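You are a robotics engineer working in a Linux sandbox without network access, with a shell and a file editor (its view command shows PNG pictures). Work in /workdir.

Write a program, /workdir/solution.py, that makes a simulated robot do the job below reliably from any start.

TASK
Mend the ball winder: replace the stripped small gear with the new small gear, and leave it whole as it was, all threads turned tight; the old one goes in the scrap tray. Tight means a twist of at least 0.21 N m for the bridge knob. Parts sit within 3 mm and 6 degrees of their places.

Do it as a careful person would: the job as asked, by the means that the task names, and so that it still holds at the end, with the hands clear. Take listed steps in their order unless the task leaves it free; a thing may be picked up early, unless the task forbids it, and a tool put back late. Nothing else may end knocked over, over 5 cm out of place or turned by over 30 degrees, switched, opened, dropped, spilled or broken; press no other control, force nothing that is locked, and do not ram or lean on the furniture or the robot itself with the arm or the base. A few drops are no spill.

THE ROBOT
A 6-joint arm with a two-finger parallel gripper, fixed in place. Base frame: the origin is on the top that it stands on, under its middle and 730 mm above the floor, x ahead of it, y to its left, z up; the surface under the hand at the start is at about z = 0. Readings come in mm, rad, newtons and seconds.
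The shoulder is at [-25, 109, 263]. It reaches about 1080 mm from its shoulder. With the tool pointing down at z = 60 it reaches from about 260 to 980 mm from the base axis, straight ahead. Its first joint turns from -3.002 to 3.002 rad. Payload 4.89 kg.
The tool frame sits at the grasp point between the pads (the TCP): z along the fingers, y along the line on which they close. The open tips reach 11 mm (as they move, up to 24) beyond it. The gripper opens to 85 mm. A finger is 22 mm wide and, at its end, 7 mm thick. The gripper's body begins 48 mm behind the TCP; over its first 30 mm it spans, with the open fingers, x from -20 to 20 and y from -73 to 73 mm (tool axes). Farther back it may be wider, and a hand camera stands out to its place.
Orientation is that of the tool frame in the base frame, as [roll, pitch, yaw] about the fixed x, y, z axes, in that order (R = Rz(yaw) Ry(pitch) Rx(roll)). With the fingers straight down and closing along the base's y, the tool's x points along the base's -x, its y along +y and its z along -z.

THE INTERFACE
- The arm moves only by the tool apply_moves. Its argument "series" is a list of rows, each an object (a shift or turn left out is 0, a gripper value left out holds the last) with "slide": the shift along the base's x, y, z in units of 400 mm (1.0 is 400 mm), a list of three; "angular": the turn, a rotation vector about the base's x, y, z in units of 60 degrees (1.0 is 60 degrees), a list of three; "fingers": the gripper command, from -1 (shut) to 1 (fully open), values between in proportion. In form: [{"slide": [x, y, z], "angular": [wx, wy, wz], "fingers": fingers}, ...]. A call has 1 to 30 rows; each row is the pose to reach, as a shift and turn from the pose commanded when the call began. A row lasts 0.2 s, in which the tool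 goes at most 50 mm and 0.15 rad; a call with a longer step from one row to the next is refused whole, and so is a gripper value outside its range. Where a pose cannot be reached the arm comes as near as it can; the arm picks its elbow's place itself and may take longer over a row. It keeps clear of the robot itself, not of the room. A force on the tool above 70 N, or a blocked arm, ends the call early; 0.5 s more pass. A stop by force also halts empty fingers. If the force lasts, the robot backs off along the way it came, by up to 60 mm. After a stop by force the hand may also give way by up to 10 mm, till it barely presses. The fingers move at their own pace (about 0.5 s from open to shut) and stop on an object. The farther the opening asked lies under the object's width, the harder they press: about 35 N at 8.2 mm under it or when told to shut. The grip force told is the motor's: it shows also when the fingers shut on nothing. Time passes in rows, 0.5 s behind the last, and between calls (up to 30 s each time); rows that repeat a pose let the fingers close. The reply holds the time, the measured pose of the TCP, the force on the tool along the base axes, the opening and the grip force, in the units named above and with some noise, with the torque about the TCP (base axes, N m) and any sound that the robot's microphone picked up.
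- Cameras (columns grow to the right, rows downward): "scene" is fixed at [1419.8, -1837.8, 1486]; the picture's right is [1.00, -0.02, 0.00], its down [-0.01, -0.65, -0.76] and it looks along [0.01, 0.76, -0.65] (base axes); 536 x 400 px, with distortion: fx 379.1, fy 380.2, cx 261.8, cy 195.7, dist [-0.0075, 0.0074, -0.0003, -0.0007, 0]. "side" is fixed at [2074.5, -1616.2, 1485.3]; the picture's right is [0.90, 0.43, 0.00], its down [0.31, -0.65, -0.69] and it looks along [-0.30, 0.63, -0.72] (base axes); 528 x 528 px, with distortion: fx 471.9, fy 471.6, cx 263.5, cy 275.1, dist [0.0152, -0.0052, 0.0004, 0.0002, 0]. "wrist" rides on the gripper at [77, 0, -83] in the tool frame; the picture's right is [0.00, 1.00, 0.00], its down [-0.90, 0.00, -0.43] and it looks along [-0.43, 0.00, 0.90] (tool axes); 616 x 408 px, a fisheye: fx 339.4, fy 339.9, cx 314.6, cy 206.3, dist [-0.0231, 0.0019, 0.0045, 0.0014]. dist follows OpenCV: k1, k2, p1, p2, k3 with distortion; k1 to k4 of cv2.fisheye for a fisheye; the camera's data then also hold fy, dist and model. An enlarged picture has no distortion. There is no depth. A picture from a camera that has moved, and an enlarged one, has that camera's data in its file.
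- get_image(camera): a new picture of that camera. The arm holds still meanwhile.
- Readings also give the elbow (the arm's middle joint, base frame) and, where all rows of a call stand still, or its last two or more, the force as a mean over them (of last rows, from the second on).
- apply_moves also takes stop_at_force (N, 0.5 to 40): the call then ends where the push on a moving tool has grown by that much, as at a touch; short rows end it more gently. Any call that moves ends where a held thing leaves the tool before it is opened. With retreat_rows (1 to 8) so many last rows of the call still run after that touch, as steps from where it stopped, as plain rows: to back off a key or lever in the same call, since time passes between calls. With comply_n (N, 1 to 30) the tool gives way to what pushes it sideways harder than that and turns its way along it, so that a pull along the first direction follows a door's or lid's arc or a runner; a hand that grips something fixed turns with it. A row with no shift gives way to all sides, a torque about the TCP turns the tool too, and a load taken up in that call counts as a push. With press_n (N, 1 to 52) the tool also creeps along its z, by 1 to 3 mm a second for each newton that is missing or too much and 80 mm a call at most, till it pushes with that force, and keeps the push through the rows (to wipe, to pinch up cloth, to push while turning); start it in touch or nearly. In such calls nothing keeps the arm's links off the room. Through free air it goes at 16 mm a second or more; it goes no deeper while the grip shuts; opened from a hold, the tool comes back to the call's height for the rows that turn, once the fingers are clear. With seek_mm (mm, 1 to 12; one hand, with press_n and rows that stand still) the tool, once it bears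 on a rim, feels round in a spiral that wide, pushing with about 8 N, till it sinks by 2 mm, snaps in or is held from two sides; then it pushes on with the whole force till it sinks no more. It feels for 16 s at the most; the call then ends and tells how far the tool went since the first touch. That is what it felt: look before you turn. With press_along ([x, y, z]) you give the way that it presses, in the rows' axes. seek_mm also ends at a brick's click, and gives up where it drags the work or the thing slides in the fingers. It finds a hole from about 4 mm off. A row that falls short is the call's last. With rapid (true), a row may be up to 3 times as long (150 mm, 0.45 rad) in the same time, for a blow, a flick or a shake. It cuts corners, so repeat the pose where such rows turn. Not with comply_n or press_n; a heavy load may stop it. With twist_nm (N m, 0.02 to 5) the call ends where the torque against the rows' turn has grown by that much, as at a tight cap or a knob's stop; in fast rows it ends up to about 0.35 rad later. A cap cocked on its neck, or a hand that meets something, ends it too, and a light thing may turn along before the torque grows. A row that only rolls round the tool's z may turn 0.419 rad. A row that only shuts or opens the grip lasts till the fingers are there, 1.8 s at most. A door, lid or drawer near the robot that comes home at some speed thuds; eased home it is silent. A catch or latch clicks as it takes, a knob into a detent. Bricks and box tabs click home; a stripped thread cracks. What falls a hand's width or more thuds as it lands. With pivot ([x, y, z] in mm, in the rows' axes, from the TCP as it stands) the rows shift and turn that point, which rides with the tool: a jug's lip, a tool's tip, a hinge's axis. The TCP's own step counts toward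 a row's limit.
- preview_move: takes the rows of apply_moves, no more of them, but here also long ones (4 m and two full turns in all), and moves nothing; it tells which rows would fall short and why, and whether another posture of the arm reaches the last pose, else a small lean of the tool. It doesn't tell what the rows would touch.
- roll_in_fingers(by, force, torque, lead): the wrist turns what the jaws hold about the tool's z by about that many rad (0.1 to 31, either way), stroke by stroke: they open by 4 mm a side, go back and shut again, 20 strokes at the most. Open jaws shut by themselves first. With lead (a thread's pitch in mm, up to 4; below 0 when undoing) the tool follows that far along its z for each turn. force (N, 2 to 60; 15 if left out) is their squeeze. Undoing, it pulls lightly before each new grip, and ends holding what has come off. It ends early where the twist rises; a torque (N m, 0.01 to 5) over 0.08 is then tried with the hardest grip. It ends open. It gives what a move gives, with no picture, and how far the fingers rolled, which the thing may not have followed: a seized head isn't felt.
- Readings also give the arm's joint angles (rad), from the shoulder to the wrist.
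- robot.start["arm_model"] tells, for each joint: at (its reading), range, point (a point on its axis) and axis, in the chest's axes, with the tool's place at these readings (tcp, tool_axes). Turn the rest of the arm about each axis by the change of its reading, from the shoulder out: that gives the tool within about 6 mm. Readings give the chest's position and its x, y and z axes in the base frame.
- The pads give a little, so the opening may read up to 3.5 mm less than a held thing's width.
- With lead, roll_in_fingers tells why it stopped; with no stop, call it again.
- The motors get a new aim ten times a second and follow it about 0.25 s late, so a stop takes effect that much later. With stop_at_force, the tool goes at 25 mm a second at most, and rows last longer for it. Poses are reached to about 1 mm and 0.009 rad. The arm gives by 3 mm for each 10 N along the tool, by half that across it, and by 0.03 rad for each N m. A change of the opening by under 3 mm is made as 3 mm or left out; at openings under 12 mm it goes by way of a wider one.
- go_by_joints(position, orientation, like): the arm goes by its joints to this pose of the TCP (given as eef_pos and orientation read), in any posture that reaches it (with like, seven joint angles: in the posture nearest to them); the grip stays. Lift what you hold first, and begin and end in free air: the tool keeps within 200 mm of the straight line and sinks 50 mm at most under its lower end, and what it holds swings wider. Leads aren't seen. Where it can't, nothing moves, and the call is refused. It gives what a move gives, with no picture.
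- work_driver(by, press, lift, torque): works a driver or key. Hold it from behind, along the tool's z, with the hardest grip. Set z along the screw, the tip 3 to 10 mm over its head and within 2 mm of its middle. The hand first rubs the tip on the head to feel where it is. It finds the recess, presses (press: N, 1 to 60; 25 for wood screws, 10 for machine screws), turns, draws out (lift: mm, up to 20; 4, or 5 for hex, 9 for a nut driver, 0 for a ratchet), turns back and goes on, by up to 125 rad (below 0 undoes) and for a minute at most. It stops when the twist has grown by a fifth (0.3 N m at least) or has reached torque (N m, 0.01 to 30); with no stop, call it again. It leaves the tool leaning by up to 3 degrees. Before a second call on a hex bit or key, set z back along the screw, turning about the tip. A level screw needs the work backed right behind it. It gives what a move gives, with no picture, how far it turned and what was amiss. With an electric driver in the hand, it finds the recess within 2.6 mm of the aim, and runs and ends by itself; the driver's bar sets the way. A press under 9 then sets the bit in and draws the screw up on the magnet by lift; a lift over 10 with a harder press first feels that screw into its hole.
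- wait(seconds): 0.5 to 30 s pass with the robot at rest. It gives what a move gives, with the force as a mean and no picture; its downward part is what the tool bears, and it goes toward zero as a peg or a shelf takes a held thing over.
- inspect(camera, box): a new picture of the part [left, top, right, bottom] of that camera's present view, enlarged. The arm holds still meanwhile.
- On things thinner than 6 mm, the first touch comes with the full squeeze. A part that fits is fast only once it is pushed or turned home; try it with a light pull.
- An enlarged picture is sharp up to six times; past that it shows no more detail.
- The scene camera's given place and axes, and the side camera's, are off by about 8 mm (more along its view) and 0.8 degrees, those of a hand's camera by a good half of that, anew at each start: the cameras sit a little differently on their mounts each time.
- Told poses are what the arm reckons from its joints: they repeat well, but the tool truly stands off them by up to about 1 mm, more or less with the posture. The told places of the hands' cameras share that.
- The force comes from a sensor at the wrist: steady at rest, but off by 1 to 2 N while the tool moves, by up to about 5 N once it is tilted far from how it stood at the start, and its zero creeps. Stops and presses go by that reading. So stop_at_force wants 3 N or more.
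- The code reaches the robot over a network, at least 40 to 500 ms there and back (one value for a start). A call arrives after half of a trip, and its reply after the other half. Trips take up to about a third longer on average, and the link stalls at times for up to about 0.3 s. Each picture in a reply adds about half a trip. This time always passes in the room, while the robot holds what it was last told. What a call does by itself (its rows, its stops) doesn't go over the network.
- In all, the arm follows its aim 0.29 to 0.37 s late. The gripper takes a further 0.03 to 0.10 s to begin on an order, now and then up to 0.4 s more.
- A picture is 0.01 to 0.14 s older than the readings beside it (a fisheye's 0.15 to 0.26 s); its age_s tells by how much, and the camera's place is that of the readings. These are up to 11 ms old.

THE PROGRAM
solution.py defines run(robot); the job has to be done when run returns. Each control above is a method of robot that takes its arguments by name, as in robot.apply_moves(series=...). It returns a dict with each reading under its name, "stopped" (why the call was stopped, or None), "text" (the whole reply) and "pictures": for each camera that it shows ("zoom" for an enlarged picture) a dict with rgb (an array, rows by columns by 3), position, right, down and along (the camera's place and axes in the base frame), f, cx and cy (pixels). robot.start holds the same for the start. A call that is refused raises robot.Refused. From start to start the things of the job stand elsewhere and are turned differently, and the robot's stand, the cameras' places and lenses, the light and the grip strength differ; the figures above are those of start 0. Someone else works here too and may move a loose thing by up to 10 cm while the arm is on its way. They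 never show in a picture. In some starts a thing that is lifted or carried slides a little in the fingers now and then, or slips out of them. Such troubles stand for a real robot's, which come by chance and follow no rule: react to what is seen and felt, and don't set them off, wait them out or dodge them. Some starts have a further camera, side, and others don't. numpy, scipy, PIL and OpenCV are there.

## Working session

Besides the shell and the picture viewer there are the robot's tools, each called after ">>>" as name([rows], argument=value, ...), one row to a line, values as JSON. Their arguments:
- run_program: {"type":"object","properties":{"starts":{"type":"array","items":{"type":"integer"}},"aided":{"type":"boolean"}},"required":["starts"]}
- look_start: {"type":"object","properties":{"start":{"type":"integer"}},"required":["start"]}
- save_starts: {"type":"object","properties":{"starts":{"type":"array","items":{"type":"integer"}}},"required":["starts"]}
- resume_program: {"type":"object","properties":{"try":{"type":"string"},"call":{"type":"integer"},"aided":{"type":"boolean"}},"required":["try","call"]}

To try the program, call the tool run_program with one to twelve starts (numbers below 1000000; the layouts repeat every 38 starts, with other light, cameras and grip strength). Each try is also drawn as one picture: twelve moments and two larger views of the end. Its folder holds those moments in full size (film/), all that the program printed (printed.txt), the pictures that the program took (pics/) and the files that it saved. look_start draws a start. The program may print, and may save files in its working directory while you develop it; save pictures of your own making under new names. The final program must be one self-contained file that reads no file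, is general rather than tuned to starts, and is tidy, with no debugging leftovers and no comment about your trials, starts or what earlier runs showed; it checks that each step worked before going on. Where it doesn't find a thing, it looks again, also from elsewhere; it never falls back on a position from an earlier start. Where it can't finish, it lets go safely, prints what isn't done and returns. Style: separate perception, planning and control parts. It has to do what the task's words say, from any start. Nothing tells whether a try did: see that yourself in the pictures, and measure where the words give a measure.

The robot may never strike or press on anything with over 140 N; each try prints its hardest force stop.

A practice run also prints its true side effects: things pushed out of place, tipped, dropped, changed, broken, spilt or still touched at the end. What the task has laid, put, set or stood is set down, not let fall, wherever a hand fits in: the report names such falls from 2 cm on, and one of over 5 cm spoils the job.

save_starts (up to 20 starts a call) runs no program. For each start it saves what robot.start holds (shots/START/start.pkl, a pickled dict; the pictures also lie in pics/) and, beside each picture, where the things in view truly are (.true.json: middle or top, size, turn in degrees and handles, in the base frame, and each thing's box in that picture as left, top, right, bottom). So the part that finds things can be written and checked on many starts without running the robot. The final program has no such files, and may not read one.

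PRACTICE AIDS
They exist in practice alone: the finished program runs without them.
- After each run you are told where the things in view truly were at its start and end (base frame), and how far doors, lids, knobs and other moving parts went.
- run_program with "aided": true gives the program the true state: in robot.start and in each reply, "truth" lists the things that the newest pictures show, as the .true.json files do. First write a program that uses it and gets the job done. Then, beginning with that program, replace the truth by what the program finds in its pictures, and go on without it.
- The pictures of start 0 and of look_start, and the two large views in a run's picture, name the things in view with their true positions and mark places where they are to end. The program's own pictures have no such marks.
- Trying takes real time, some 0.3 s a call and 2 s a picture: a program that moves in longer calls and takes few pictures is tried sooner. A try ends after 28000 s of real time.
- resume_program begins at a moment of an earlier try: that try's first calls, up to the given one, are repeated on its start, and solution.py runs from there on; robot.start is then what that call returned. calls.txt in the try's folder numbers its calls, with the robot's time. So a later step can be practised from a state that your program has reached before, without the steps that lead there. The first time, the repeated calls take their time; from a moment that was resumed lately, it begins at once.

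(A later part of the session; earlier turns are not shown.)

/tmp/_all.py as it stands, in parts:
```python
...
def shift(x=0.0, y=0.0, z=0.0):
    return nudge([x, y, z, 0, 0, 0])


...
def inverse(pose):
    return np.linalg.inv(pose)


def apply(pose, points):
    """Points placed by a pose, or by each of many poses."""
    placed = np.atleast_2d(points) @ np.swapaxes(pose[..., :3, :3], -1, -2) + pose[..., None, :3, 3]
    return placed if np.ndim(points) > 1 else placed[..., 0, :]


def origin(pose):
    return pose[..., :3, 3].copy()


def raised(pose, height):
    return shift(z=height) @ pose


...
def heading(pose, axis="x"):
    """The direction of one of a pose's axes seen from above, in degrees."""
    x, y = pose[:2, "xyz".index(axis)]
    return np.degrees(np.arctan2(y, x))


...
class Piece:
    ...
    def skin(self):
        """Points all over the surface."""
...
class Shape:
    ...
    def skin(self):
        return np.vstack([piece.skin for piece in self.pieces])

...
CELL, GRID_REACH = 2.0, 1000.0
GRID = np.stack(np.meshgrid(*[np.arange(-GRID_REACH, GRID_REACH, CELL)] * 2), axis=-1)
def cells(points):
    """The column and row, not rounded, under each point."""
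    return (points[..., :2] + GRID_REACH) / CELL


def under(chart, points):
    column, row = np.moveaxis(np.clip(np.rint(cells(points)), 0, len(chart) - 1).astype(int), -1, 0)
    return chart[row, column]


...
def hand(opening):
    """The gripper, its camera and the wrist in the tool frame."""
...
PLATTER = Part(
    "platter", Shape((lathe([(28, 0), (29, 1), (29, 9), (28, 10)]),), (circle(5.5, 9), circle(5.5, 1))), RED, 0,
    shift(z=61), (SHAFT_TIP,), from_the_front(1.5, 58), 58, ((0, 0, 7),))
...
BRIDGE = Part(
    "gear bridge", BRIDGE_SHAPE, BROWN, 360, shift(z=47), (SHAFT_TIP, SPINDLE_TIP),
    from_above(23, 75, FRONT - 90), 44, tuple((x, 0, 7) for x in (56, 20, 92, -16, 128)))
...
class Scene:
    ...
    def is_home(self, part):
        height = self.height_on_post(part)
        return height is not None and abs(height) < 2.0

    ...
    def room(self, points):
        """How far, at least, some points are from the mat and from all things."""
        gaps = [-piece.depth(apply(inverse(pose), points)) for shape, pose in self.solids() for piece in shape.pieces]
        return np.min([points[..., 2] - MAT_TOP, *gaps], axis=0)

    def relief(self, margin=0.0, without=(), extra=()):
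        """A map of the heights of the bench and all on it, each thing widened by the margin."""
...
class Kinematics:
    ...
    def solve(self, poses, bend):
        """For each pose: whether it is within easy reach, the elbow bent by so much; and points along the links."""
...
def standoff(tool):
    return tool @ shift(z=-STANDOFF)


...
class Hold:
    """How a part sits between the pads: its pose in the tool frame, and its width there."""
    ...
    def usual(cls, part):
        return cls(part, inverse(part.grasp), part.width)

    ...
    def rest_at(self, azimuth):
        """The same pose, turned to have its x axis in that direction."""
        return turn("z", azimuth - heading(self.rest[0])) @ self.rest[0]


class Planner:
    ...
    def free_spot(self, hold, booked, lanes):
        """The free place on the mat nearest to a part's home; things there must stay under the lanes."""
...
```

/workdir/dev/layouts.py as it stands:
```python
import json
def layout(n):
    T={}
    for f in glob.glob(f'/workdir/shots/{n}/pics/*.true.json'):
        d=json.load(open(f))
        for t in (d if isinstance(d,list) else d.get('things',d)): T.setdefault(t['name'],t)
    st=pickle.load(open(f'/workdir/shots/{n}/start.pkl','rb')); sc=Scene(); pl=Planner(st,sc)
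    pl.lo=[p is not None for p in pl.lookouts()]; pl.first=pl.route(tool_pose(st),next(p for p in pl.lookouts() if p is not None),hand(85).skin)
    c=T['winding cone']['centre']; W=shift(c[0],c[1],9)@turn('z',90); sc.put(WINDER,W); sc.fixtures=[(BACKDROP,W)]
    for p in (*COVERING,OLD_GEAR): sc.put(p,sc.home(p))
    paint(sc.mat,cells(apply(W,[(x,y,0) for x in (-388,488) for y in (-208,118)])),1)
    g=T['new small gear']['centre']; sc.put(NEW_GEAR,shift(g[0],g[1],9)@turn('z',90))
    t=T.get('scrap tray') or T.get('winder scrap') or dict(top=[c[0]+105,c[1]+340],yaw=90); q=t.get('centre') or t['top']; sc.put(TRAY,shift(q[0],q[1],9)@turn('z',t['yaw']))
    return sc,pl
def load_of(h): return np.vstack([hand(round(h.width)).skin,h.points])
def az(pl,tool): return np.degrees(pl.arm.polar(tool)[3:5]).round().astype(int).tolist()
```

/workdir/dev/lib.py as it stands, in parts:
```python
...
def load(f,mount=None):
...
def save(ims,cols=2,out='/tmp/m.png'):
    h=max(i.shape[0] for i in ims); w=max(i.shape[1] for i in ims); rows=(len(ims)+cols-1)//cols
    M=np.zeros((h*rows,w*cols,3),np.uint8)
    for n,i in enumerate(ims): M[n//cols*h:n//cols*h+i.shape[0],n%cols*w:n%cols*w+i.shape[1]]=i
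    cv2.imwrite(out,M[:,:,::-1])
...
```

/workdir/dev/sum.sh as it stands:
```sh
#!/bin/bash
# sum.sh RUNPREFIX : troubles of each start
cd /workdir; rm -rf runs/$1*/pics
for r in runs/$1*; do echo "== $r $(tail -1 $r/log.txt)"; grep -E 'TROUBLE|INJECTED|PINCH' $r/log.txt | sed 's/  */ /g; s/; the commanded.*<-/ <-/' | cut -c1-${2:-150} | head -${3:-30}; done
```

>>> run_program(starts=[5005,101,102,103,104,105,106,107], aided=true)

```text
start 5005: the program ran to its end; ended at 1742 s after 787 calls; force stops 0; side effects: none; picture: runs/031_start5005/film.png
truly, at the start (base frame, mm): wooden gear middle [265.0, 525.0, 58.0], turned 90.0 degrees; new small gear middle [425.0, 350.0, 27.0], turned -168.0 degrees; gear bridge middle [265.0, 486.0, 61.0], turned 90.0 degrees; platter middle [265.0, 430.0, 75.0], turned 90.0 degrees; winding cone middle [265.0, 430.0, 122.0], turned 90.0 degrees; bridge knob middle [265.0, 362.0, 75.0], turned 90.0 degrees; bridge knob middle [265.0, 610.0, 75.0], turned 90.0 degrees; winder crank middle [288.0, 525.0, 95.0], turned 90.0 degrees; end cap middle [265.0, 430.0, 174.0], turned 90.0 degrees; stripped small gear middle [265.0, 430.0, 52.0], turned 90.0 degrees; winder scrap top [370.0, 770.0, 13.0], turned 90.0 degrees; ball winder leaflet middle [11.0, 479.0, 213.0], turned 90.0 degrees
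truly, at the end (base frame, mm): wooden gear middle [265.0, 525.0, 58.0], turned 90.0 degrees; new small gear middle [264.0, 430.0, 52.0], turned -172.0 degrees; gear bridge middle [265.0, 486.0, 61.0], turned 90.0 degrees; platter middle [265.0, 430.0, 75.0], turned 90.0 degrees; winding cone middle [264.0, 430.0, 122.0], turned 90.0 degrees; bridge knob middle [264.0, 362.0, 75.0], turned 4.0 degrees; bridge knob middle [265.0, 610.0, 75.0], turned -4.0 degrees; winder crank middle [288.0, 525.0, 95.0], turned 90.0 degrees; end cap middle [264.0, 430.0, 174.0], turned 89.0 degrees; stripped small gear middle [370.0, 771.0, 31.0], turned 50.0 degrees; winder scrap top [371.0, 771.0, 13.0], turned 90.0 degrees; ball winder base middle [264.0, 475.0, 93.0], turned 90.0 degrees; ball winder kit board middle [311.0, 481.0, 5.0], turned 90.0 degrees; ball winder leaflet middle [11.0, 479.0, 213.0], turned 90.0 degrees; scrap tray middle [371.0, 771.0, 23.0], turned 90.0 degrees
right bridge knob: it slipped from the fingers
right bridge knob: it slipped from the fingers
right bridge knob: it does not stand upright yet
solution.py:839: RuntimeWarning: invalid value encountered in divide
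  return min(right.sum() / max(shown.sum(), 1) / 0.6, 1) * min((shown / whole).max() / 0.2, 1)
left bridge knob: it slipped from the fingers
left bridge knob: it has to be set down and taken anew
left bridge knob: it does not stand upright yet
left bridge knob: it has to be set down and taken anew
The winder is mended.

start 101: the program ran to its end; ended at 214 s after 93 calls; force stops 0; side effects: none; picture: runs/031_start101/film.png
truly, at the start (base frame, mm): wooden gear middle [265.0, 475.0, 58.0], turned 90.0 degrees; new small gear middle [415.0, 317.0, 27.0], turned -45.0 degrees; gear bridge middle [265.0, 436.0, 61.0], turned 90.0 degrees; platter middle [265.0, 380.0, 75.0], turned 90.0 degrees; winding cone middle [265.0, 380.0, 122.0], turned 90.0 degrees; bridge knob middle [265.0, 312.0, 75.0], turned 90.0 degrees; bridge knob middle [265.0, 560.0, 75.0], turned 90.0 degrees; winder crank middle [288.0, 475.0, 95.0], turned 90.0 degrees; end cap middle [265.0, 380.0, 174.0], turned 90.0 degrees; stripped small gear middle [265.0, 380.0, 52.0], turned 90.0 degrees; winder scrap top [370.0, 720.0, 13.0], turned 90.0 degrees; ball winder leaflet middle [7.0, 430.0, 213.0], turned 90.0 degrees
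truly, at the end (base frame, mm): wooden gear middle [265.0, 475.0, 58.0], turned 90.0 degrees; new small gear middle [415.0, 317.0, 27.0], turned -45.0 degrees; gear bridge middle [265.0, 436.0, 61.0], turned 90.0 degrees; platter middle [265.0, 379.0, 75.0], turned 90.0 degrees; winding cone middle [248.0, 716.0, 51.0], turned 91.0 degrees; bridge knob middle [265.0, 312.0, 75.0], turned 90.0 degrees; bridge knob middle [265.0, 560.0, 75.0], turned 90.0 degrees; winder crank middle [288.0, 475.0, 95.0], turned 90.0 degrees; end cap middle [224.0, 644.0, 17.0], turned 91.0 degrees; stripped small gear middle [265.0, 380.0, 52.0], turned 90.0 degrees; winder scrap top [370.0, 720.0, 13.0], turned 90.0 degrees; ball winder base middle [265.0, 425.0, 93.0], turned 90.0 degrees; ball winder kit board middle [310.0, 430.0, 5.0], turned 90.0 degrees; ball winder leaflet middle [7.0, 430.0, 213.0], turned 90.0 degrees; scrap tray middle [370.0, 720.0, 23.0], turned 90.0 degrees
platter: there is no free place for the gear bridge
platter: there is no free place for the gear bridge
platter: there is no free place for the gear bridge
platter: there is no free place for the gear bridge
platter: there is no free place for the gear bridge
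platter: there is no free place for the gear bridge
platter: there is no free place for the gear bridge
platter: there is no free place for the gear bridge
platter: there is no free place for the gear bridge
platter: there is no free place for the gear bridge
Stopped, because the platter could not be moved. Not done: take off the platter, take off the crank, take off the right bridge knob, take off the left bridge knob, take off the gear bridge, scrap the stripped gear, put on the new gear, put on the gear bridge, put on the left bridge knob, put on the right bridge knob, put on the crank, put on the platter, put on the winding cone, put on the end cap.

start 102: the program ran to its end; ended at 1290 s after 604 calls; force stops 0; side effects: none; picture: runs/031_start102/film.png
truly, at the start (base frame, mm): wooden gear middle [265.0, 525.0, 58.0], turned 90.0 degrees; new small gear middle [329.0, 145.0, 27.0], turned 71.0 degrees; gear bridge middle [265.0, 486.0, 61.0], turned 90.0 degrees; platter middle [265.0, 430.0, 75.0], turned 90.0 degrees; winding cone middle [265.0, 430.0, 122.0], turned 90.0 degrees; bridge knob middle [265.0, 362.0, 75.0], turned 90.0 degrees; bridge knob middle [265.0, 610.0, 75.0], turned 90.0 degrees; winder crank middle [288.0, 525.0, 95.0], turned 90.0 degrees; end cap middle [265.0, 430.0, 174.0], turned 90.0 degrees; stripped small gear middle [265.0, 430.0, 52.0], turned 90.0 degrees; winder scrap top [370.0, 770.0, 13.0], turned 90.0 degrees
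truly, at the end (base frame, mm): wooden gear middle [264.0, 524.0, 58.0], turned 90.0 degrees; new small gear middle [264.0, 429.0, 52.0], turned 73.0 degrees; gear bridge middle [264.0, 486.0, 61.0], turned 90.0 degrees; platter middle [264.0, 429.0, 75.0], turned 90.0 degrees; winding cone middle [263.0, 429.0, 122.0], turned 90.0 degrees; bridge knob middle [263.0, 361.0, 75.0], turned 135.0 degrees; bridge knob middle [264.0, 609.0, 75.0], turned -179.0 degrees; winder crank middle [287.0, 524.0, 95.0], turned 90.0 degrees; end cap middle [263.0, 429.0, 174.0], turned 89.0 degrees; stripped small gear middle [371.0, 770.0, 31.0], turned 50.0 degrees; winder scrap top [370.0, 770.0, 13.0], turned 90.0 degrees; ball winder base middle [264.0, 474.0, 93.0], turned 90.0 degrees; ball winder kit board middle [310.0, 480.0, 5.0], turned 90.0 degrees; ball winder leaflet middle [7.0, 480.0, 213.0], turned 90.0 degrees; scrap tray middle [370.0, 770.0, 23.0], turned 90.0 degrees
The winder is mended.

start 103: the program ran to its end; ended at 1175 s after 599 calls; force stops 0; side effects: none; picture: runs/031_start103/film.png
truly, at the start (base frame, mm): wooden gear middle [264.0, 525.0, 58.0], turned 90.0 degrees; new small gear middle [424.0, 350.0, 27.0], turned -168.0 degrees; gear bridge middle [264.0, 486.0, 61.0], turned 90.0 degrees; platter middle [264.0, 430.0, 75.0], turned 90.0 degrees; winding cone middle [264.0, 430.0, 122.0], turned 90.0 degrees; bridge knob middle [264.0, 362.0, 75.0], turned 90.0 degrees; bridge knob middle [264.0, 610.0, 75.0], turned 90.0 degrees; winder crank middle [287.0, 525.0, 95.0], turned 90.0 degrees; end cap middle [264.0, 430.0, 174.0], turned 90.0 degrees; stripped small gear middle [264.0, 430.0, 52.0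], turned 90.0 degrees; winder scrap top [369.0, 770.0, 13.0], turned 90.0 degrees
truly, at the end (base frame, mm): wooden gear middle [263.0, 524.0, 58.0], turned 89.0 degrees; new small gear middle [262.0, 429.0, 52.0], turned -174.0 degrees; gear bridge middle [263.0, 484.0, 61.0], turned 89.0 degrees; platter middle [262.0, 429.0, 75.0], turned 89.0 degrees; winding cone middle [261.0, 429.0, 122.0], turned 90.0 degrees; bridge knob middle [260.0, 361.0, 75.0], turned 110.0 degrees; bridge knob middle [265.0, 609.0, 75.0], turned 108.0 degrees; winder crank middle [286.0, 524.0, 95.0], turned 89.0 degrees; end cap middle [261.0, 429.0, 174.0], turned 88.0 degrees; stripped small gear middle [370.0, 770.0, 31.0], turned 50.0 degrees; winder scrap top [370.0, 770.0, 13.0], turned 90.0 degrees; ball winder base middle [262.0, 474.0, 93.0], turned 89.0 degrees; ball winder kit board middle [310.0, 480.0, 5.0], turned 90.0 degrees; ball winder leaflet middle [10.0, 479.0, 213.0], turned 90.0 degrees; scrap tray middle [370.0, 770.0, 23.0], turned 90.0 degrees
The winder is mended.

start 104: the program ran to its end; ended at 1389 s after 592 calls; force stops 0; side effects: none; picture: runs/031_start104/film.png
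truly, at the start (base frame, mm): wooden gear middle [265.0, 525.0, 58.0], turned 90.0 degrees; new small gear middle [331.0, 258.0, 27.0], turned 116.0 degrees; gear bridge middle [265.0, 486.0, 61.0], turned 90.0 degrees; platter middle [265.0, 430.0, 75.0], turned 90.0 degrees; winding cone middle [265.0, 430.0, 122.0], turned 90.0 degrees; bridge knob middle [265.0, 362.0, 75.0], turned 90.0 degrees; bridge knob middle [265.0, 610.0, 75.0], turned 90.0 degrees; winder crank middle [288.0, 525.0, 95.0], turned 90.0 degrees; stripped small gear middle [265.0, 430.0, 52.0], turned 90.0 degrees; winder scrap top [370.0, 770.0, 13.0], turned 90.0 degrees; ball winder leaflet middle [7.0, 480.0, 213.0], turned 90.0 degrees; ball winder base middle [265.0, 475.0, 93.0], turned 90.0 degrees; ball winder kit board middle [310.0, 480.0, 5.0], turned 90.0 degrees
truly, at the end (base frame, mm): wooden gear middle [263.0, 525.0, 58.0], turned 89.0 degrees; new small gear middle [261.0, 430.0, 52.0], turned 122.0 degrees; gear bridge middle [262.0, 486.0, 61.0], turned 89.0 degrees; platter middle [261.0, 430.0, 75.0], turned 87.0 degrees; winding cone middle [261.0, 429.0, 122.0], turned 89.0 degrees; bridge knob middle [260.0, 362.0, 75.0], turned 129.0 degrees; bridge knob middle [264.0, 610.0, 75.0], turned 173.0 degrees; winder crank middle [286.0, 524.0, 95.0], turned 89.0 degrees; end cap middle [261.0, 430.0, 174.0], turned 89.0 degrees; stripped small gear middle [370.0, 771.0, 31.0], turned 50.0 degrees; winder scrap top [371.0, 771.0, 13.0], turned 90.0 degrees; ball winder base middle [262.0, 475.0, 93.0], turned 89.0 degrees; ball winder kit board middle [311.0, 481.0, 5.0], turned 90.0 degrees; ball winder leaflet middle [7.0, 480.0, 213.0], turned 90.0 degrees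; scrap tray middle [371.0, 771.0, 23.0], turned 90.0 degrees
The winder is mended.

start 105: the program ran to its end; ended at 1441 s after 618 calls; force stops 0; side effects: none; picture: runs/031_start105/film.png
truly, at the start (base frame, mm): wooden gear middle [265.0, 525.0, 58.0], turned 90.0 degrees; new small gear middle [319.0, 270.0, 27.0], turned -21.0 degrees; gear bridge middle [265.0, 486.0, 61.0], turned 90.0 degrees; platter middle [265.0, 430.0, 75.0], turned 90.0 degrees; winding cone middle [265.0, 430.0, 122.0], turned 90.0 degrees; bridge knob middle [265.0, 362.0, 75.0], turned 90.0 degrees; bridge knob middle [265.0, 610.0, 75.0], turned 90.0 degrees; winder crank middle [288.0, 525.0, 95.0], turned 90.0 degrees; end cap middle [265.0, 430.0, 174.0], turned 90.0 degrees; stripped small gear middle [265.0, 430.0, 52.0], turned 90.0 degrees; winder scrap top [370.0, 770.0, 13.0], turned 90.0 degrees
truly, at the end (base frame, mm): wooden gear middle [265.0, 526.0, 58.0], turned 89.0 degrees; new small gear middle [264.0, 430.0, 52.0], turned -25.0 degrees; gear bridge middle [265.0, 487.0, 61.0], turned 90.0 degrees; platter middle [264.0, 431.0, 75.0], turned 89.0 degrees; winding cone middle [264.0, 430.0, 122.0], turned 90.0 degrees; bridge knob middle [263.0, 362.0, 75.0], turned 136.0 degrees; bridge knob middle [265.0, 610.0, 75.0], turned -9.0 degrees; winder crank middle [288.0, 525.0, 95.0], turned 90.0 degrees; end cap middle [264.0, 430.0, 174.0], turned 90.0 degrees; stripped small gear middle [371.0, 771.0, 31.0], turned 53.0 degrees; winder scrap top [371.0, 771.0, 13.0], turned 90.0 degrees; ball winder base middle [264.0, 475.0, 93.0], turned 90.0 degrees; ball winder kit board middle [311.0, 481.0, 5.0], turned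 90.0 degrees; ball winder leaflet middle [8.0, 480.0, 213.0], turned 91.0 degrees; scrap tray middle [371.0, 771.0, 23.0], turned 90.0 degrees
right bridge knob: it slipped from the fingers
The winder is mended.

start 106: the program ran to its end; ended at 1209 s after 600 calls; force stops 0; side effects: none; picture: runs/031_start106/film.png
truly, at the start (base frame, mm): wooden gear middle [215.0, 575.0, 58.0], turned 90.0 degrees; new small gear middle [392.0, 287.0, 27.0], turned -94.0 degrees; gear bridge middle [215.0, 536.0, 61.0], turned 90.0 degrees; platter middle [215.0, 480.0, 75.0], turned 90.0 degrees; winding cone middle [215.0, 480.0, 122.0], turned 90.0 degrees; bridge knob middle [215.0, 412.0, 75.0], turned 90.0 degrees; bridge knob middle [215.0, 660.0, 75.0], turned 90.0 degrees; winder crank middle [238.0, 575.0, 95.0], turned 90.0 degrees; end cap middle [215.0, 480.0, 174.0], turned 90.0 degrees; stripped small gear middle [215.0, 480.0, 52.0], turned 90.0 degrees; winder scrap top [320.0, 820.0, 13.0], turned 90.0 degrees; ball winder leaflet middle [-43.0, 530.0, 213.0], turned 90.0 degrees
truly, at the end (base frame, mm): wooden gear middle [214.0, 574.0, 58.0], turned 90.0 degrees; new small gear middle [213.0, 480.0, 52.0], turned -90.0 degrees; gear bridge middle [214.0, 535.0, 61.0], turned 89.0 degrees; platter middle [213.0, 479.0, 75.0], turned 87.0 degrees; winding cone middle [213.0, 479.0, 122.0], turned 89.0 degrees; bridge knob middle [213.0, 412.0, 75.0], turned 141.0 degrees; bridge knob middle [215.0, 660.0, 75.0], turned 114.0 degrees; winder crank middle [237.0, 574.0, 95.0], turned 90.0 degrees; end cap middle [213.0, 480.0, 174.0], turned 90.0 degrees; stripped small gear middle [321.0, 821.0, 31.0], turned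 50.0 degrees; winder scrap top [321.0, 821.0, 13.0], turned 90.0 degrees; ball winder base middle [214.0, 525.0, 93.0], turned 90.0 degrees; ball winder kit board middle [261.0, 531.0, 5.0], turned 90.0 degrees; ball winder leaflet middle [-43.0, 530.0, 213.0], turned 90.0 degrees; scrap tray middle [321.0, 821.0, 23.0], turned 90.0 degrees
The winder is mended.

start 107: the program ran to its end; ended at 1379 s after 630 calls; force stops 0; side effects: none; picture: runs/031_start107/film.png
truly, at the start (base frame, mm): wooden gear middle [265.0, 525.0, 58.0], turned 90.0 degrees; new small gear middle [401.0, 495.0, 27.0], turned 169.0 degrees; gear bridge middle [265.0, 486.0, 61.0], turned 90.0 degrees; platter middle [265.0, 430.0, 75.0], turned 90.0 degrees; winding cone middle [265.0, 430.0, 122.0], turned 90.0 degrees; bridge knob middle [265.0, 362.0, 75.0], turned 90.0 degrees; bridge knob middle [265.0, 610.0, 75.0], turned 90.0 degrees; winder crank middle [288.0, 525.0, 95.0], turned 90.0 degrees; end cap middle [265.0, 430.0, 174.0], turned 90.0 degrees; stripped small gear middle [265.0, 430.0, 52.0], turned 90.0 degrees; winder scrap top [370.0, 770.0, 13.0], turned 90.0 degrees; ball winder leaflet middle [7.0, 480.0, 213.0], turned 90.0 degrees
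truly, at the end (base frame, mm): wooden gear middle [264.0, 523.0, 58.0], turned 89.0 degrees; new small gear middle [263.0, 428.0, 52.0], turned 172.0 degrees; gear bridge middle [264.0, 484.0, 61.0], turned 89.0 degrees; platter middle [262.0, 428.0, 75.0], turned 89.0 degrees; winding cone middle [263.0, 428.0, 122.0], turned 89.0 degrees; bridge knob middle [262.0, 360.0, 75.0], turned 131.0 degrees; bridge knob middle [266.0, 608.0, 75.0], turned 178.0 degrees; winder crank middle [287.0, 523.0, 95.0], turned 89.0 degrees; end cap middle [263.0, 428.0, 174.0], turned 114.0 degrees; stripped small gear middle [371.0, 768.0, 31.0], turned 78.0 degrees; winder scrap top [371.0, 770.0, 13.0], turned 90.0 degrees; ball winder base middle [263.0, 473.0, 93.0], turned 89.0 degrees; ball winder kit board middle [311.0, 480.0, 5.0], turned 90.0 degrees; ball winder leaflet middle [7.0, 480.0, 213.0], turned 90.0 degrees; scrap tray middle [371.0, 770.0, 23.0], turned 90.0 degrees
left bridge knob: it slipped from the fingers
The winder is mended.
```

```bash
cd /workdir; dev/sum.sh 031 130 8; grep -vE '^\S+ \S+ +\. ' runs/031_start101/log.txt | cut -c1-170 | sed -n '1,60p'
```

```text
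== runs/031_start101 [93 214s] cpu 60.661644083999995
[88 181s] TROUBLE the platter could not be moved <- _run_module_as_main/_run_code/<module>/run/run/move
== runs/031_start102 [604 1290s] cpu 96.199755274
== runs/031_start103 [599 1175s] cpu 89.238088874
== runs/031_start104 [592 1388s] cpu 81.191069995
== runs/031_start105 [618 1440s] cpu 97.933100856
[178 406s] TROUBLE it slipped from the fingers <- move/park/travel/fly/follow/run/call
== runs/031_start106 [600 1209s] cpu 82.49593532700001
== runs/031_start107 [630 1378s] cpu 105.216453724
[360 759s] TROUBLE it slipped from the fingers <- put_on/line_up/travel/fly/follow/run/call
== runs/031_start5005 [784 1741s] cpu 264.294869453
[177 382s] INJECTED DROP right bridge knob 5 20
[178 389s] TROUBLE it slipped from the fingers <- move/park/travel/fly/follow/run/call
[205 444s] INJECTED DROP right bridge knob 7 19
[206 452s] TROUBLE it slipped from the fingers <- move/park/travel/fly/follow/run/call
[222 479s] grasp right bridge knob [396. 413.7 33.6] [ -6.9 -10. ] w 28.13503505706414 rest lean 102 PINCH
[242 538s] TROUBLE it does not stand upright yet <- _run_module_as_main/_run_code/<module>/run/run/move/park
[256 561s] grasp right bridge knob [312.2 152.4 36. ] [-45.1 -20. ] w 28.067959272447617 rest lean 7 PINCH
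[417 937s] grasp gear bridge [392.7 547.8 28.7] [-89.8 0. ] w 44.0 rest lean 0 PINCH
[2 4s]   winder 0.87 at [263.3 422.2  92.5] err [-1.7 -2.8 -0.5] yaw 90.2/90.0 lean 0.0/0
[14 32s]   calibrate 6 0.85 [-0.3  0.1 -1.1 -0.5  0.4  0.2] at [265.  424.8  92.7] err [-0.  -0.2 -0.3] yaw 89.9/90.0 lean 0.0/0
[14 32s] FIND scrap tray 
[14 32s]   SEARCH v_0014 2 scrap tray 0.74 at [369.1 721.2  12.9] err [-0.9  1.2 -0.1] yaw 0.1/90.0 lean 0.0/None
[14 32s] EXAMINE scrap tray at [369.1 721.2  12.9] err [-0.9  1.2 -0.1] yaw 0.1/90.0 lean 0.0/None
[26 52s]   SEARCH v_0026 8 scrap tray 0.87 at [370.6 720.1  13.7] err [0.6 0.1 0.7] yaw 0.1/90.0 lean 0.0/None
[26 52s] FIND new gear 
[26 52s]   SEARCH v_0026 2 new gear 0.73 at [414.9 316.3  26.7] err [-0.1 -0.7 -0.3] yaw -12.2/-45.0 lean 0.0/0
[26 52s] EXAMINE new gear at [414.9 316.3  26.7] err [-0.1 -0.7 -0.3] yaw -12.2/-45.0 lean 0.0/0
[38 75s]   SEARCH v_0038 8 new gear 0.86 at [415.5 317.3  26.9] err [ 0.5  0.3 -0.1] yaw 37.0/-45.0 lean 0.0/0
[38 75s] TAKE end cap 
[38 75s]   grasp end cap [264.9 379.8 192.2] [-0.1  0. ] w 22 rest lean 0 usual
[40 94s]   sight v_0040 winder 0.85 moved [-0.1  0.   0.2] at [264.9 424.8  93. ] err [-0.1 -0.2 -0. ] yaw 90.0/90.0 lean 0.0/0
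[40 94s]   onpost v_0040 end cap 1.00 [ 0.2 -0.2 -0.1  0.   0.   0. ] at [265.1 380.  174.4] err [ 0.1 -0.   0.4] yaw 90.0/90.0 lean 0.0/0
[44 100s]   sight v_0044 end cap 0.81 moved [0.1 0.4 0.2] at [265.2 380.4 174.6] err [0.2 0.4 0.6] yaw 90.0/90.0 lean 0.0/0
[44 100s]   SEARCH v_0044 2 end cap 0.83 at [264.9 380.4 175. ] err [-0.1  0.4  1. ] yaw 90.0/90.0 lean 0.0/0
[50 110s]   inhand v_0050 end cap 0.92 slid [ 0.7  0.3 -0.6 -0.  -0.2  0. ] at [265.2 381.1 199.9] err [0.2 0.1 0.9] yaw 89.8/90.0 lean 0.3/0
[50 110s] PARK end cap
[50 110s]   spot end cap [224.  644.    9.1] lean 0 hand [-0.  0.]
[53 118s]   inhand v_0053 end cap 0.96 slid [ 0.1  0.  -0.1  0.  -0.2  0. ] at [223.5 643.7  35.6] err [-0.5  0.7  1.6] yaw 89.8/90.0 lean 0.4/0
[58 126s]   sight v_0058 end cap 0.89 moved [0.5 0.2 0. ] at [224.5 644.3  17. ] err [0.5 0.3 0. ] yaw 90.0/91.0 lean 0.0/0
[58 126s] TAKE winding cone 
[58 126s]   grasp winding cone [264.8 379.8 155.5] [-0.  0.] w 35 rest lean 0 usual
[60 130s]   sight v_0060 winder 0.88 moved [0.1 0.2 0.1] at [265. 425.  93.] err [ 0. -0.  0.] yaw 90.0/90.0 lean 0.0/0
[60 130s]   onpost v_0060 winding cone 0.89 [0.1 0.1 0.4 0.  0.  0. ] at [264.9 380.1 122.9] err [-0.1  0.1  0.9] yaw 90.0/90.0 lean 0.0/0
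[64 135s]   sight v_0064 winding cone 0.94 moved [ 0.1  0.4 -0.2] at [265.  380.4 122.7] err [0.  0.4 0.7] yaw 90.0/90.0 lean 0.0/0
[69 145s]   inhand v_0069 winding cone 0.87 slid [-0.1  1.   0.1 -0.1 -0.1  0. ] at [265.2 380.8 233.4] err [ 0.2 -0.2  0.4] yaw 89.9/91.0 lean 0.2/0
[69 145s] PARK winding cone
[69 145s]   spot winding cone [248.1 716.    9.1] lean 0 hand [-0.1  0. ]
[72 153s]   inhand v_0072 winding cone 0.89 slid [ 0.   0.5 -0.2 -0.   0.1  0. ] at [248.2 716.1  69. ] err [0.2 0.1 1. ] yaw 89.9/91.0 lean 0.0/0
[77 161s]   sight v_0077 winding cone 1.00 moved [-0.1 -0.3  0.4] at [248.  715.7  51.4] err [-0.  -0.3  0.4] yaw 90.0/91.0 lean 0.0/0
[77 161s] TAKE platter 
[77 161s]   grasp platter [273.7 380.   92.3] [-0. 55.] w 58 rest lean 0 usual
[79 165s]   sight v_0079 winder 0.84 moved [ 0.4  0.4 -0.3] at [265.4 425.3  92.8] err [ 0.4  0.3 -0.2] yaw 90.0/90.0 lean 0.0/0
[79 165s]   onpost v_0079 platter 0.88 [ 0.5 -0.  -0.   0.   0.   0. ] at [265.4 380.8  75.2] err [ 0.4 -0.2  0.2] yaw 90.0/90.0 lean 0.0/0
[83 171s]   sight v_0083 platter 0.95 moved [ 0.3  0.3 -0. ] at [265.7 381.1  75.2] err [0.7 0.1 0.2] yaw 90.0/90.0 lean 0.0/0
[88 181s]   inhand v_0088 platter 0.91 slid [-0.2  1.4 -0.  -0.2 -0.  -0. ] at [265.5 382.4 196.6] err [0.5 0.4 0.6] yaw 89.7/88.0 lean 0.2/1
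[88 181s] PARK platter
[88 181s] RECOVER platter platter
[88 181s] PARK platter
[88 181s] RECOVER platter platter
[88 181s] PARK platter
[88 181s] RECOVER platter platter
[88 181s] PARK platter
[88 181s] RECOVER platter platter
[88 181s] PARK platter
[88 181s] RECOVER platter platter
[88 181s] PARK platter
[88 181s] RECOVER platter platter
[88 181s] PARK platter
[88 181s] RECOVER platter platter
[88 181s] PARK platter
[88 181s] RECOVER platter platter
[88 181s] PARK platter
[88 181s] RECOVER platter platter
[88 181s] PARK platter
[88 181s] TROUBLE the platter could not be moved <- _run_module_as_main/_run_code/<module>/run/run/move
[88 181s] WITHDRAW platter
[88 181s] PARK platter
[93 214s] cpu 60.661644083999995
```

```bash
cd /workdir; cat dev/plantest.py; cat > /tmp/mat.py <<'E'
exec(open('/workdir/dev/lib.py').read())
for run in sorted(glob.glob('/workdir/runs/03[1-9]*')+glob.glob('/workdir/runs/029*')):
    for f in sorted(glob.glob(run+'/v_*.pk')):
        d=pickle.load(open(f,'rb'))
        if d['mat'] is not None:
            m=np.unpackbits(d['mat']).reshape(1000,1000); W=d['fixtures'][0]
            P=apply(inverse(W),np.c_[GRID[m>0],np.zeros(m.sum())])
            print(run[-14:],origin(W).round(),P.min(0)[:2].round(),P.max(0)[:2].round(),round(m.sum()*4/880/330,2)); break
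E
OMP_NUM_THREADS=1 python3 /tmp/mat.py
```

```text
exec(open('/workdir/dev/lib.py').read()); exec(open('/workdir/dev/layouts.py').read())
ims=[]
for n in range(38):
    sc,pl=layout(n); t0=time.time(); out=[]
    W=sc.poses[WINDER]
    views=[[p for o in pl.OVERVIEWS for p in pl.overviews(o)],pl.sides(apply(W,(45,0,30)),330),pl.sides(TRAY.middle(sc.poses[TRAY]),310),pl.sides(NEW_GEAR.middle(sc.poses[NEW_GEAR]),240)]
    try:
        at=pl.first[-1]
        for v in sum(views,[]):
            if v is not None: at=pl.route(at,v,hand(85).skin)[-1]
        for p in COVERING:
            h=Hold.usual(p); a=h.tool(raised(sc.home(p),p.tips[0]+15-p.home[2,3]))
            pl.route(at,standoff(pl.grasp(p)[0]),hand(h.opening).skin)
            del sc.poses[p]
            spot=pl.parking(h); at=h.tool(raised(spot,18))
            pl.route(a,at,load_of(h)); pl.route(at,a,load_of(h))
            sc.put(p,levelled(spot)); at=standoff(h.tool(spot)); out.append(round(wrapped(heading(spot)-90)))
        h=Hold.usual(OLD_GEAR); a=h.tool(raised(sc.home(OLD_GEAR),157)); del sc.poses[OLD_GEAR]
        place=pl.place_in_tray(h); pl.route(a,standoff(h.tool(raised(place,40))),load_of(h)); sc.put(OLD_GEAR,place)
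        out.append(az(pl,h.tool(place))); at=standoff(h.tool(place))
        for p in (NEW_GEAR,*COVERING[::-1]):
            tool,h=pl.grasp(p); pl.route(at,standoff(tool),hand(h.opening).skin)
            if p is NEW_GEAR or not h.is_usual: out.append((p.name,az(pl,tool),bool(h.is_usual)))
            if p is NEW_GEAR: R=sc.relief()[530:1000,530:770].T
            del sc.poses[p]; at=h.tool(raised(sc.home(p),p.tips[0]+15-p.home[2,3])@turn('z',130*(p.joint=='screws'))); pl.route(raised(tool,15),at,load_of(h)); sc.put(p,sc.home(p))
    except Trouble as e: out.append((e,p.name))
    print(n,sum(pl.lo),[sum(p is None for p in v) for v in views],'%.1fs'%(time.time()-t0),out)
    ims.append(label(cv2.applyColorMap(np.uint8(np.clip(np.sqrt(R)*22,0,255)),cv2.COLORMAP_VIRIDIS)[:,:,::-1],str(n)))
save(ims[20:36],4)
/029_start5001 [266. 426.   9.] [-384. -204.] [484. 120.] 0.96
/029_start5004 [263. 431.   9.] [-389. -207.] [487. 110.] 0.95
/029_start5005 [261. 433.   9.] [-391. -210.] [486. 108.] 0.95
/029_start5007 [264. 427.   9.] [-386. -207.] [483. 111.] 0.95
/029_start5008 [213. 480.   9.] [-382. -210.] [487. 117.] 0.97
/029_start5009 [262. 430.   9.] [-380. -209.] [489. 117.] 0.96
/029_start5010 [263. 424.   9.] [-382. -208.] [494. 109.] 0.96
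/029_start5011 [261. 429.   9.] [-388. -211.] [482. 117.] 0.96
s/031_start101 [263. 377.   9.] [-384. -208.] [485. 111.] 0.95
s/031_start102 [264. 432.   9.] [-390. -207.] [487. 112.] 0.95
s/031_start103 [263. 428.   9.] [-386. -207.] [483. 118.] 0.96
s/031_start104 [262. 432.   9.] [-382. -209.] [486. 108.] 0.95
s/031_start105 [262. 430.   9.] [-381. -211.] [490. 113.] 0.95
s/031_start106 [213. 484.   9.] [-386. -209.] [482. 115.] 0.97
s/031_start107 [266. 426.   9.] [-385. -206.] [484. 113.] 0.95
/031_start5005 [260. 432.   9.] [-383. -211.] [486. 108.] 0.95
```

```bash
cd /workdir; cat > /tmp/p101.py <<'E'
exec(open('/workdir/dev/lib.py').read())
run='/workdir/runs/031_start101'
fs=sorted(glob.glob(run+'/v_*.pk'))
mat=next(np.unpackbits(d['mat']).reshape(1000,1000) for d in map(lambda f:pickle.load(open(f,'rb')),fs) if d['mat'] is not None)
st=pickle.load(open('/workdir/shots/25/start.pkl','rb'))
ims=[]
for n in (50,69,88):
    v=load(f'{run}/v_{n:04d}.pk'); sc=v.scene; sc.mat=mat; pl=Planner(st,sc); h=Hold(v.part,v.held,v.part.width)
    lanes=pl.lanes(); booked=[]
    for later in (BRIDGE,PLATTER):
        if sc.is_home(later):
            try:
                s=pl.free_spot(Hold.usual(later),booked,lanes); booked.append((later.shape,s)); lanes.append(s@later.grasp); print(n,later.name,origin(s),heading(s))
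            except Trouble as t: print(n,t)
    R=sc.relief(extra=booked)
    im=cv2.applyColorMap(np.uint8(np.clip(np.sqrt(R)*22,0,255)),cv2.COLORMAP_VIRIDIS)[:,:,::-1].copy()
    for tool in lanes:
        for pc in hand(50).pieces:
            P=apply(tool,pc.points)
            if P[:,2].min()<70: cv2.polylines(im,[cv2.convexHull(np.int32(cells(P)))],True,(255,0,0) if P[:,2].min()<29 else (255,160,160),1)
    ims.append(cv2.resize(im[490:960,490:800].transpose(1,0,2).copy(),None,fx=1.3,fy=1.3))
save(ims,2)
E
OMP_NUM_THREADS=1 python3 /tmp/p101.py
```

```text
50 gear bridge [389.48 457.92   9.  ] 74.96918925989769
50 platter [320. 200.   9.] 89.9691892598977
69 gear bridge [389.46 445.92   9.  ] 74.95009515179603
69 platter [320. 200.   9.] 89.95009515179602
88 there is no free place for the gear bridge
```

View /tmp/m.png

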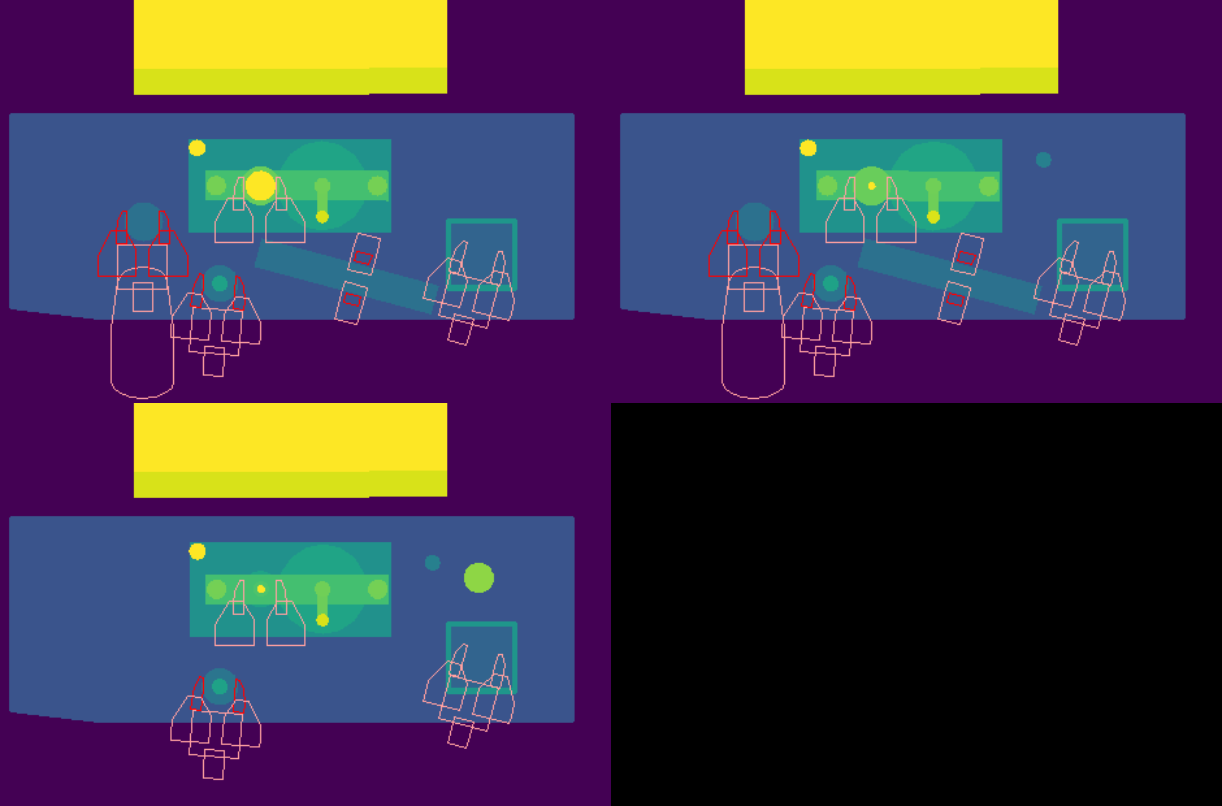

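```bash
cd /workdir; cat > /tmp/p101b.py <<'E'
exec(open('/tmp/p101.py').read().split('ims=[]')[0])
v=load(f'{run}/v_0088.pk'); sc=v.scene; sc.mat=mat; pl=Planner(st,sc); h=Hold.usual(BRIDGE)
inland = cv2.distanceTransform(sc.mat, cv2.DIST_L2, 5) * CELL
print(BRIDGE.shape.skin[::3].shape)
for yaw in (90,-90,65,-65,40,-40):
  for x,y in ((308,200),(320,200),(320,140),(320,80),(350,150),(400,120)):
    spot=shift(x,y,9)@h.rest_at(pl.along+yaw); tool=h.tool(spot); P=apply(spot,BRIDGE.shape.skin)
    poses=[tool,standoff(tool),raised(tool,170)]
    easy,links=pl.arm.solve(poses,0.4)
    print(yaw,x,y,'inland',under(inland,P).min().round(),'relief',under(sc.relief(10),P).max(),easy,sc.room(links).reshape(3,5,8).min((0,2)).round(),az(pl,tool) if 0 else origin(tool).round())
E
OMP_NUM_THREADS=1 python3 /tmp/p101b.py
```

```text
(438, 3)
90 308 200 inland 16.0 relief 9.0 [ True  True False] [112. 310. 141. 108. 108.] [289. 200.  32.]
90 320 200 inland 12.0 relief 9.0 [ True  True False] [114. 315. 151. 120. 120.] [301. 200.  32.]
90 320 140 inland 10.0 relief 9.0 [ True  True False] [103. 292. 176. 117. 117.] [301. 140.  32.]
90 320 80 inland 4.0 relief 9.0 [False False False] [ 90. 267. 171. 115. 119.] [301.  80.  32.]
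90 350 150 inland 0.0 relief 9.0 [ True  True False] [113. 313. 170. 137. 137.] [331. 150.  32.]
90 400 120 inland 0.0 relief 9.0 [ True  True False] [120. 311. 189. 155. 157.] [381. 120.  32.]
-90 308 200 inland 16.0 relief 9.0 [ True  True False] [119. 313. 155. 137. 137.] [327. 200.  32.]
-90 320 200 inland 12.0 relief 9.0 [ True  True False] [120. 311. 155. 137. 137.] [339. 200.  32.]
-90 320 140 inland 10.0 relief 9.0 [False False False] [114. 314. 176. 137. 137.] [339. 140.  32.]
-90 320 80 inland 4.0 relief 9.0 [False False False] [107. 301. 183. 146. 155.] [339.  80.  32.]
-90 350 150 inland 0.0 relief 9.0 [False False False] [120. 311. 169. 137. 137.] [369. 150.  32.]
-90 400 120 inland 0.0 relief 9.0 [False False False] [125. 306. 190. 182. 182.] [419. 120.  32.]
65 308 200 inland 20.0 relief 137.25732 [ True  True False] [114. 313. 146. 111. 111.] [291. 208.  32.]
65 320 200 inland 16.0 relief 137.25732 [ True  True False] [116. 314. 151. 122. 122.] [303. 208.  32.]
65 320 140 inland 12.0 relief 9.0 [ True  True False] [105. 296. 172. 119. 119.] [303. 148.  32.]
65 320 80 inland 4.0 relief 9.0 [False  True False] [ 93. 272. 174. 115. 120.] [303.  88.  32.]
65 350 150 inland 0.0 relief 9.0 [ True  True False] [115. 315. 164. 137. 137.] [333. 158.  32.]
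65 400 120 inland 0.0 relief 9.0 [ True  True False] [121. 311. 184. 157. 157.] [383. 128.  32.]
-65 308 200 inland 20.0 relief 9.0 [ True  True False] [119. 312. 155. 137. 137.] [325. 208.  32.]
-65 320 200 inland 16.0 relief 9.0 [ True  True False] [121. 311. 155. 137. 137.] [337. 208.  32.]
-65 320 140 inland 16.0 relief 9.0 [ True  True False] [115. 315. 171. 137. 137.] [337. 148.  32.]
-65 320 80 inland 8.0 relief 9.0 [ True  True False] [108. 301. 183. 145. 154.] [337.  88.  32.]
-65 350 150 inland 0.0 relief 9.0 [ True  True False] [121. 311. 163. 137. 137.] [367. 158.  32.]
-65 400 120 inland 0.0 relief 9.0 [ True  True  True] [125. 306. 190. 176. 176.] [417. 128.  32.]
40 308 200 inland 48.0 relief 137.25732 [ True  True False] [116. 314. 151. 116. 116.] [296. 215.  32.]
40 320 200 inland 40.0 relief 137.25732 [ True  True False] [118. 313. 155. 128. 128.] [308. 215.  32.]
40 320 140 inland 26.0 relief 34.25733 [ True  True False] [108. 302. 167. 124. 124.] [308. 155.  32.]
40 320 80 inland 0.0 relief 9.0 [False  True False] [ 97. 279. 176. 119. 125.] [308.  95.  32.]
40 350 150 inland 4.0 relief 34.25733 [ True  True False] [117. 314. 160. 137. 137.] [338. 165.  32.]
40 400 120 inland 0.0 relief 9.0 [ True  True False] [122. 310. 180. 156. 156.] [388. 135.  32.]
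-40 308 200 inland 48.0 relief 44.936275 [ True  True False] [119. 312. 155. 137. 137.] [320. 215.  32.]
-40 320 200 inland 44.0 relief 44.936275 [ True  True False] [121. 311. 155. 137. 137.] [332. 215.  32.]
-40 320 140 inland 26.0 relief 9.0 [ True  True False] [114. 315. 167. 137. 137.] [332. 155.  32.]
-40 320 80 inland 0.0 relief 9.0 [ True  True False] [107. 299. 182. 141. 149.] [332.  95.  32.]
-40 350 150 inland 14.0 relief 9.0 [ True  True False] [121. 311. 159. 137. 137.] [362. 165.  32.]
-40 400 120 inland 0.0 relief 9.0 [ True  True  True] [124. 307. 188. 170. 170.] [412. 135.  32.]
```

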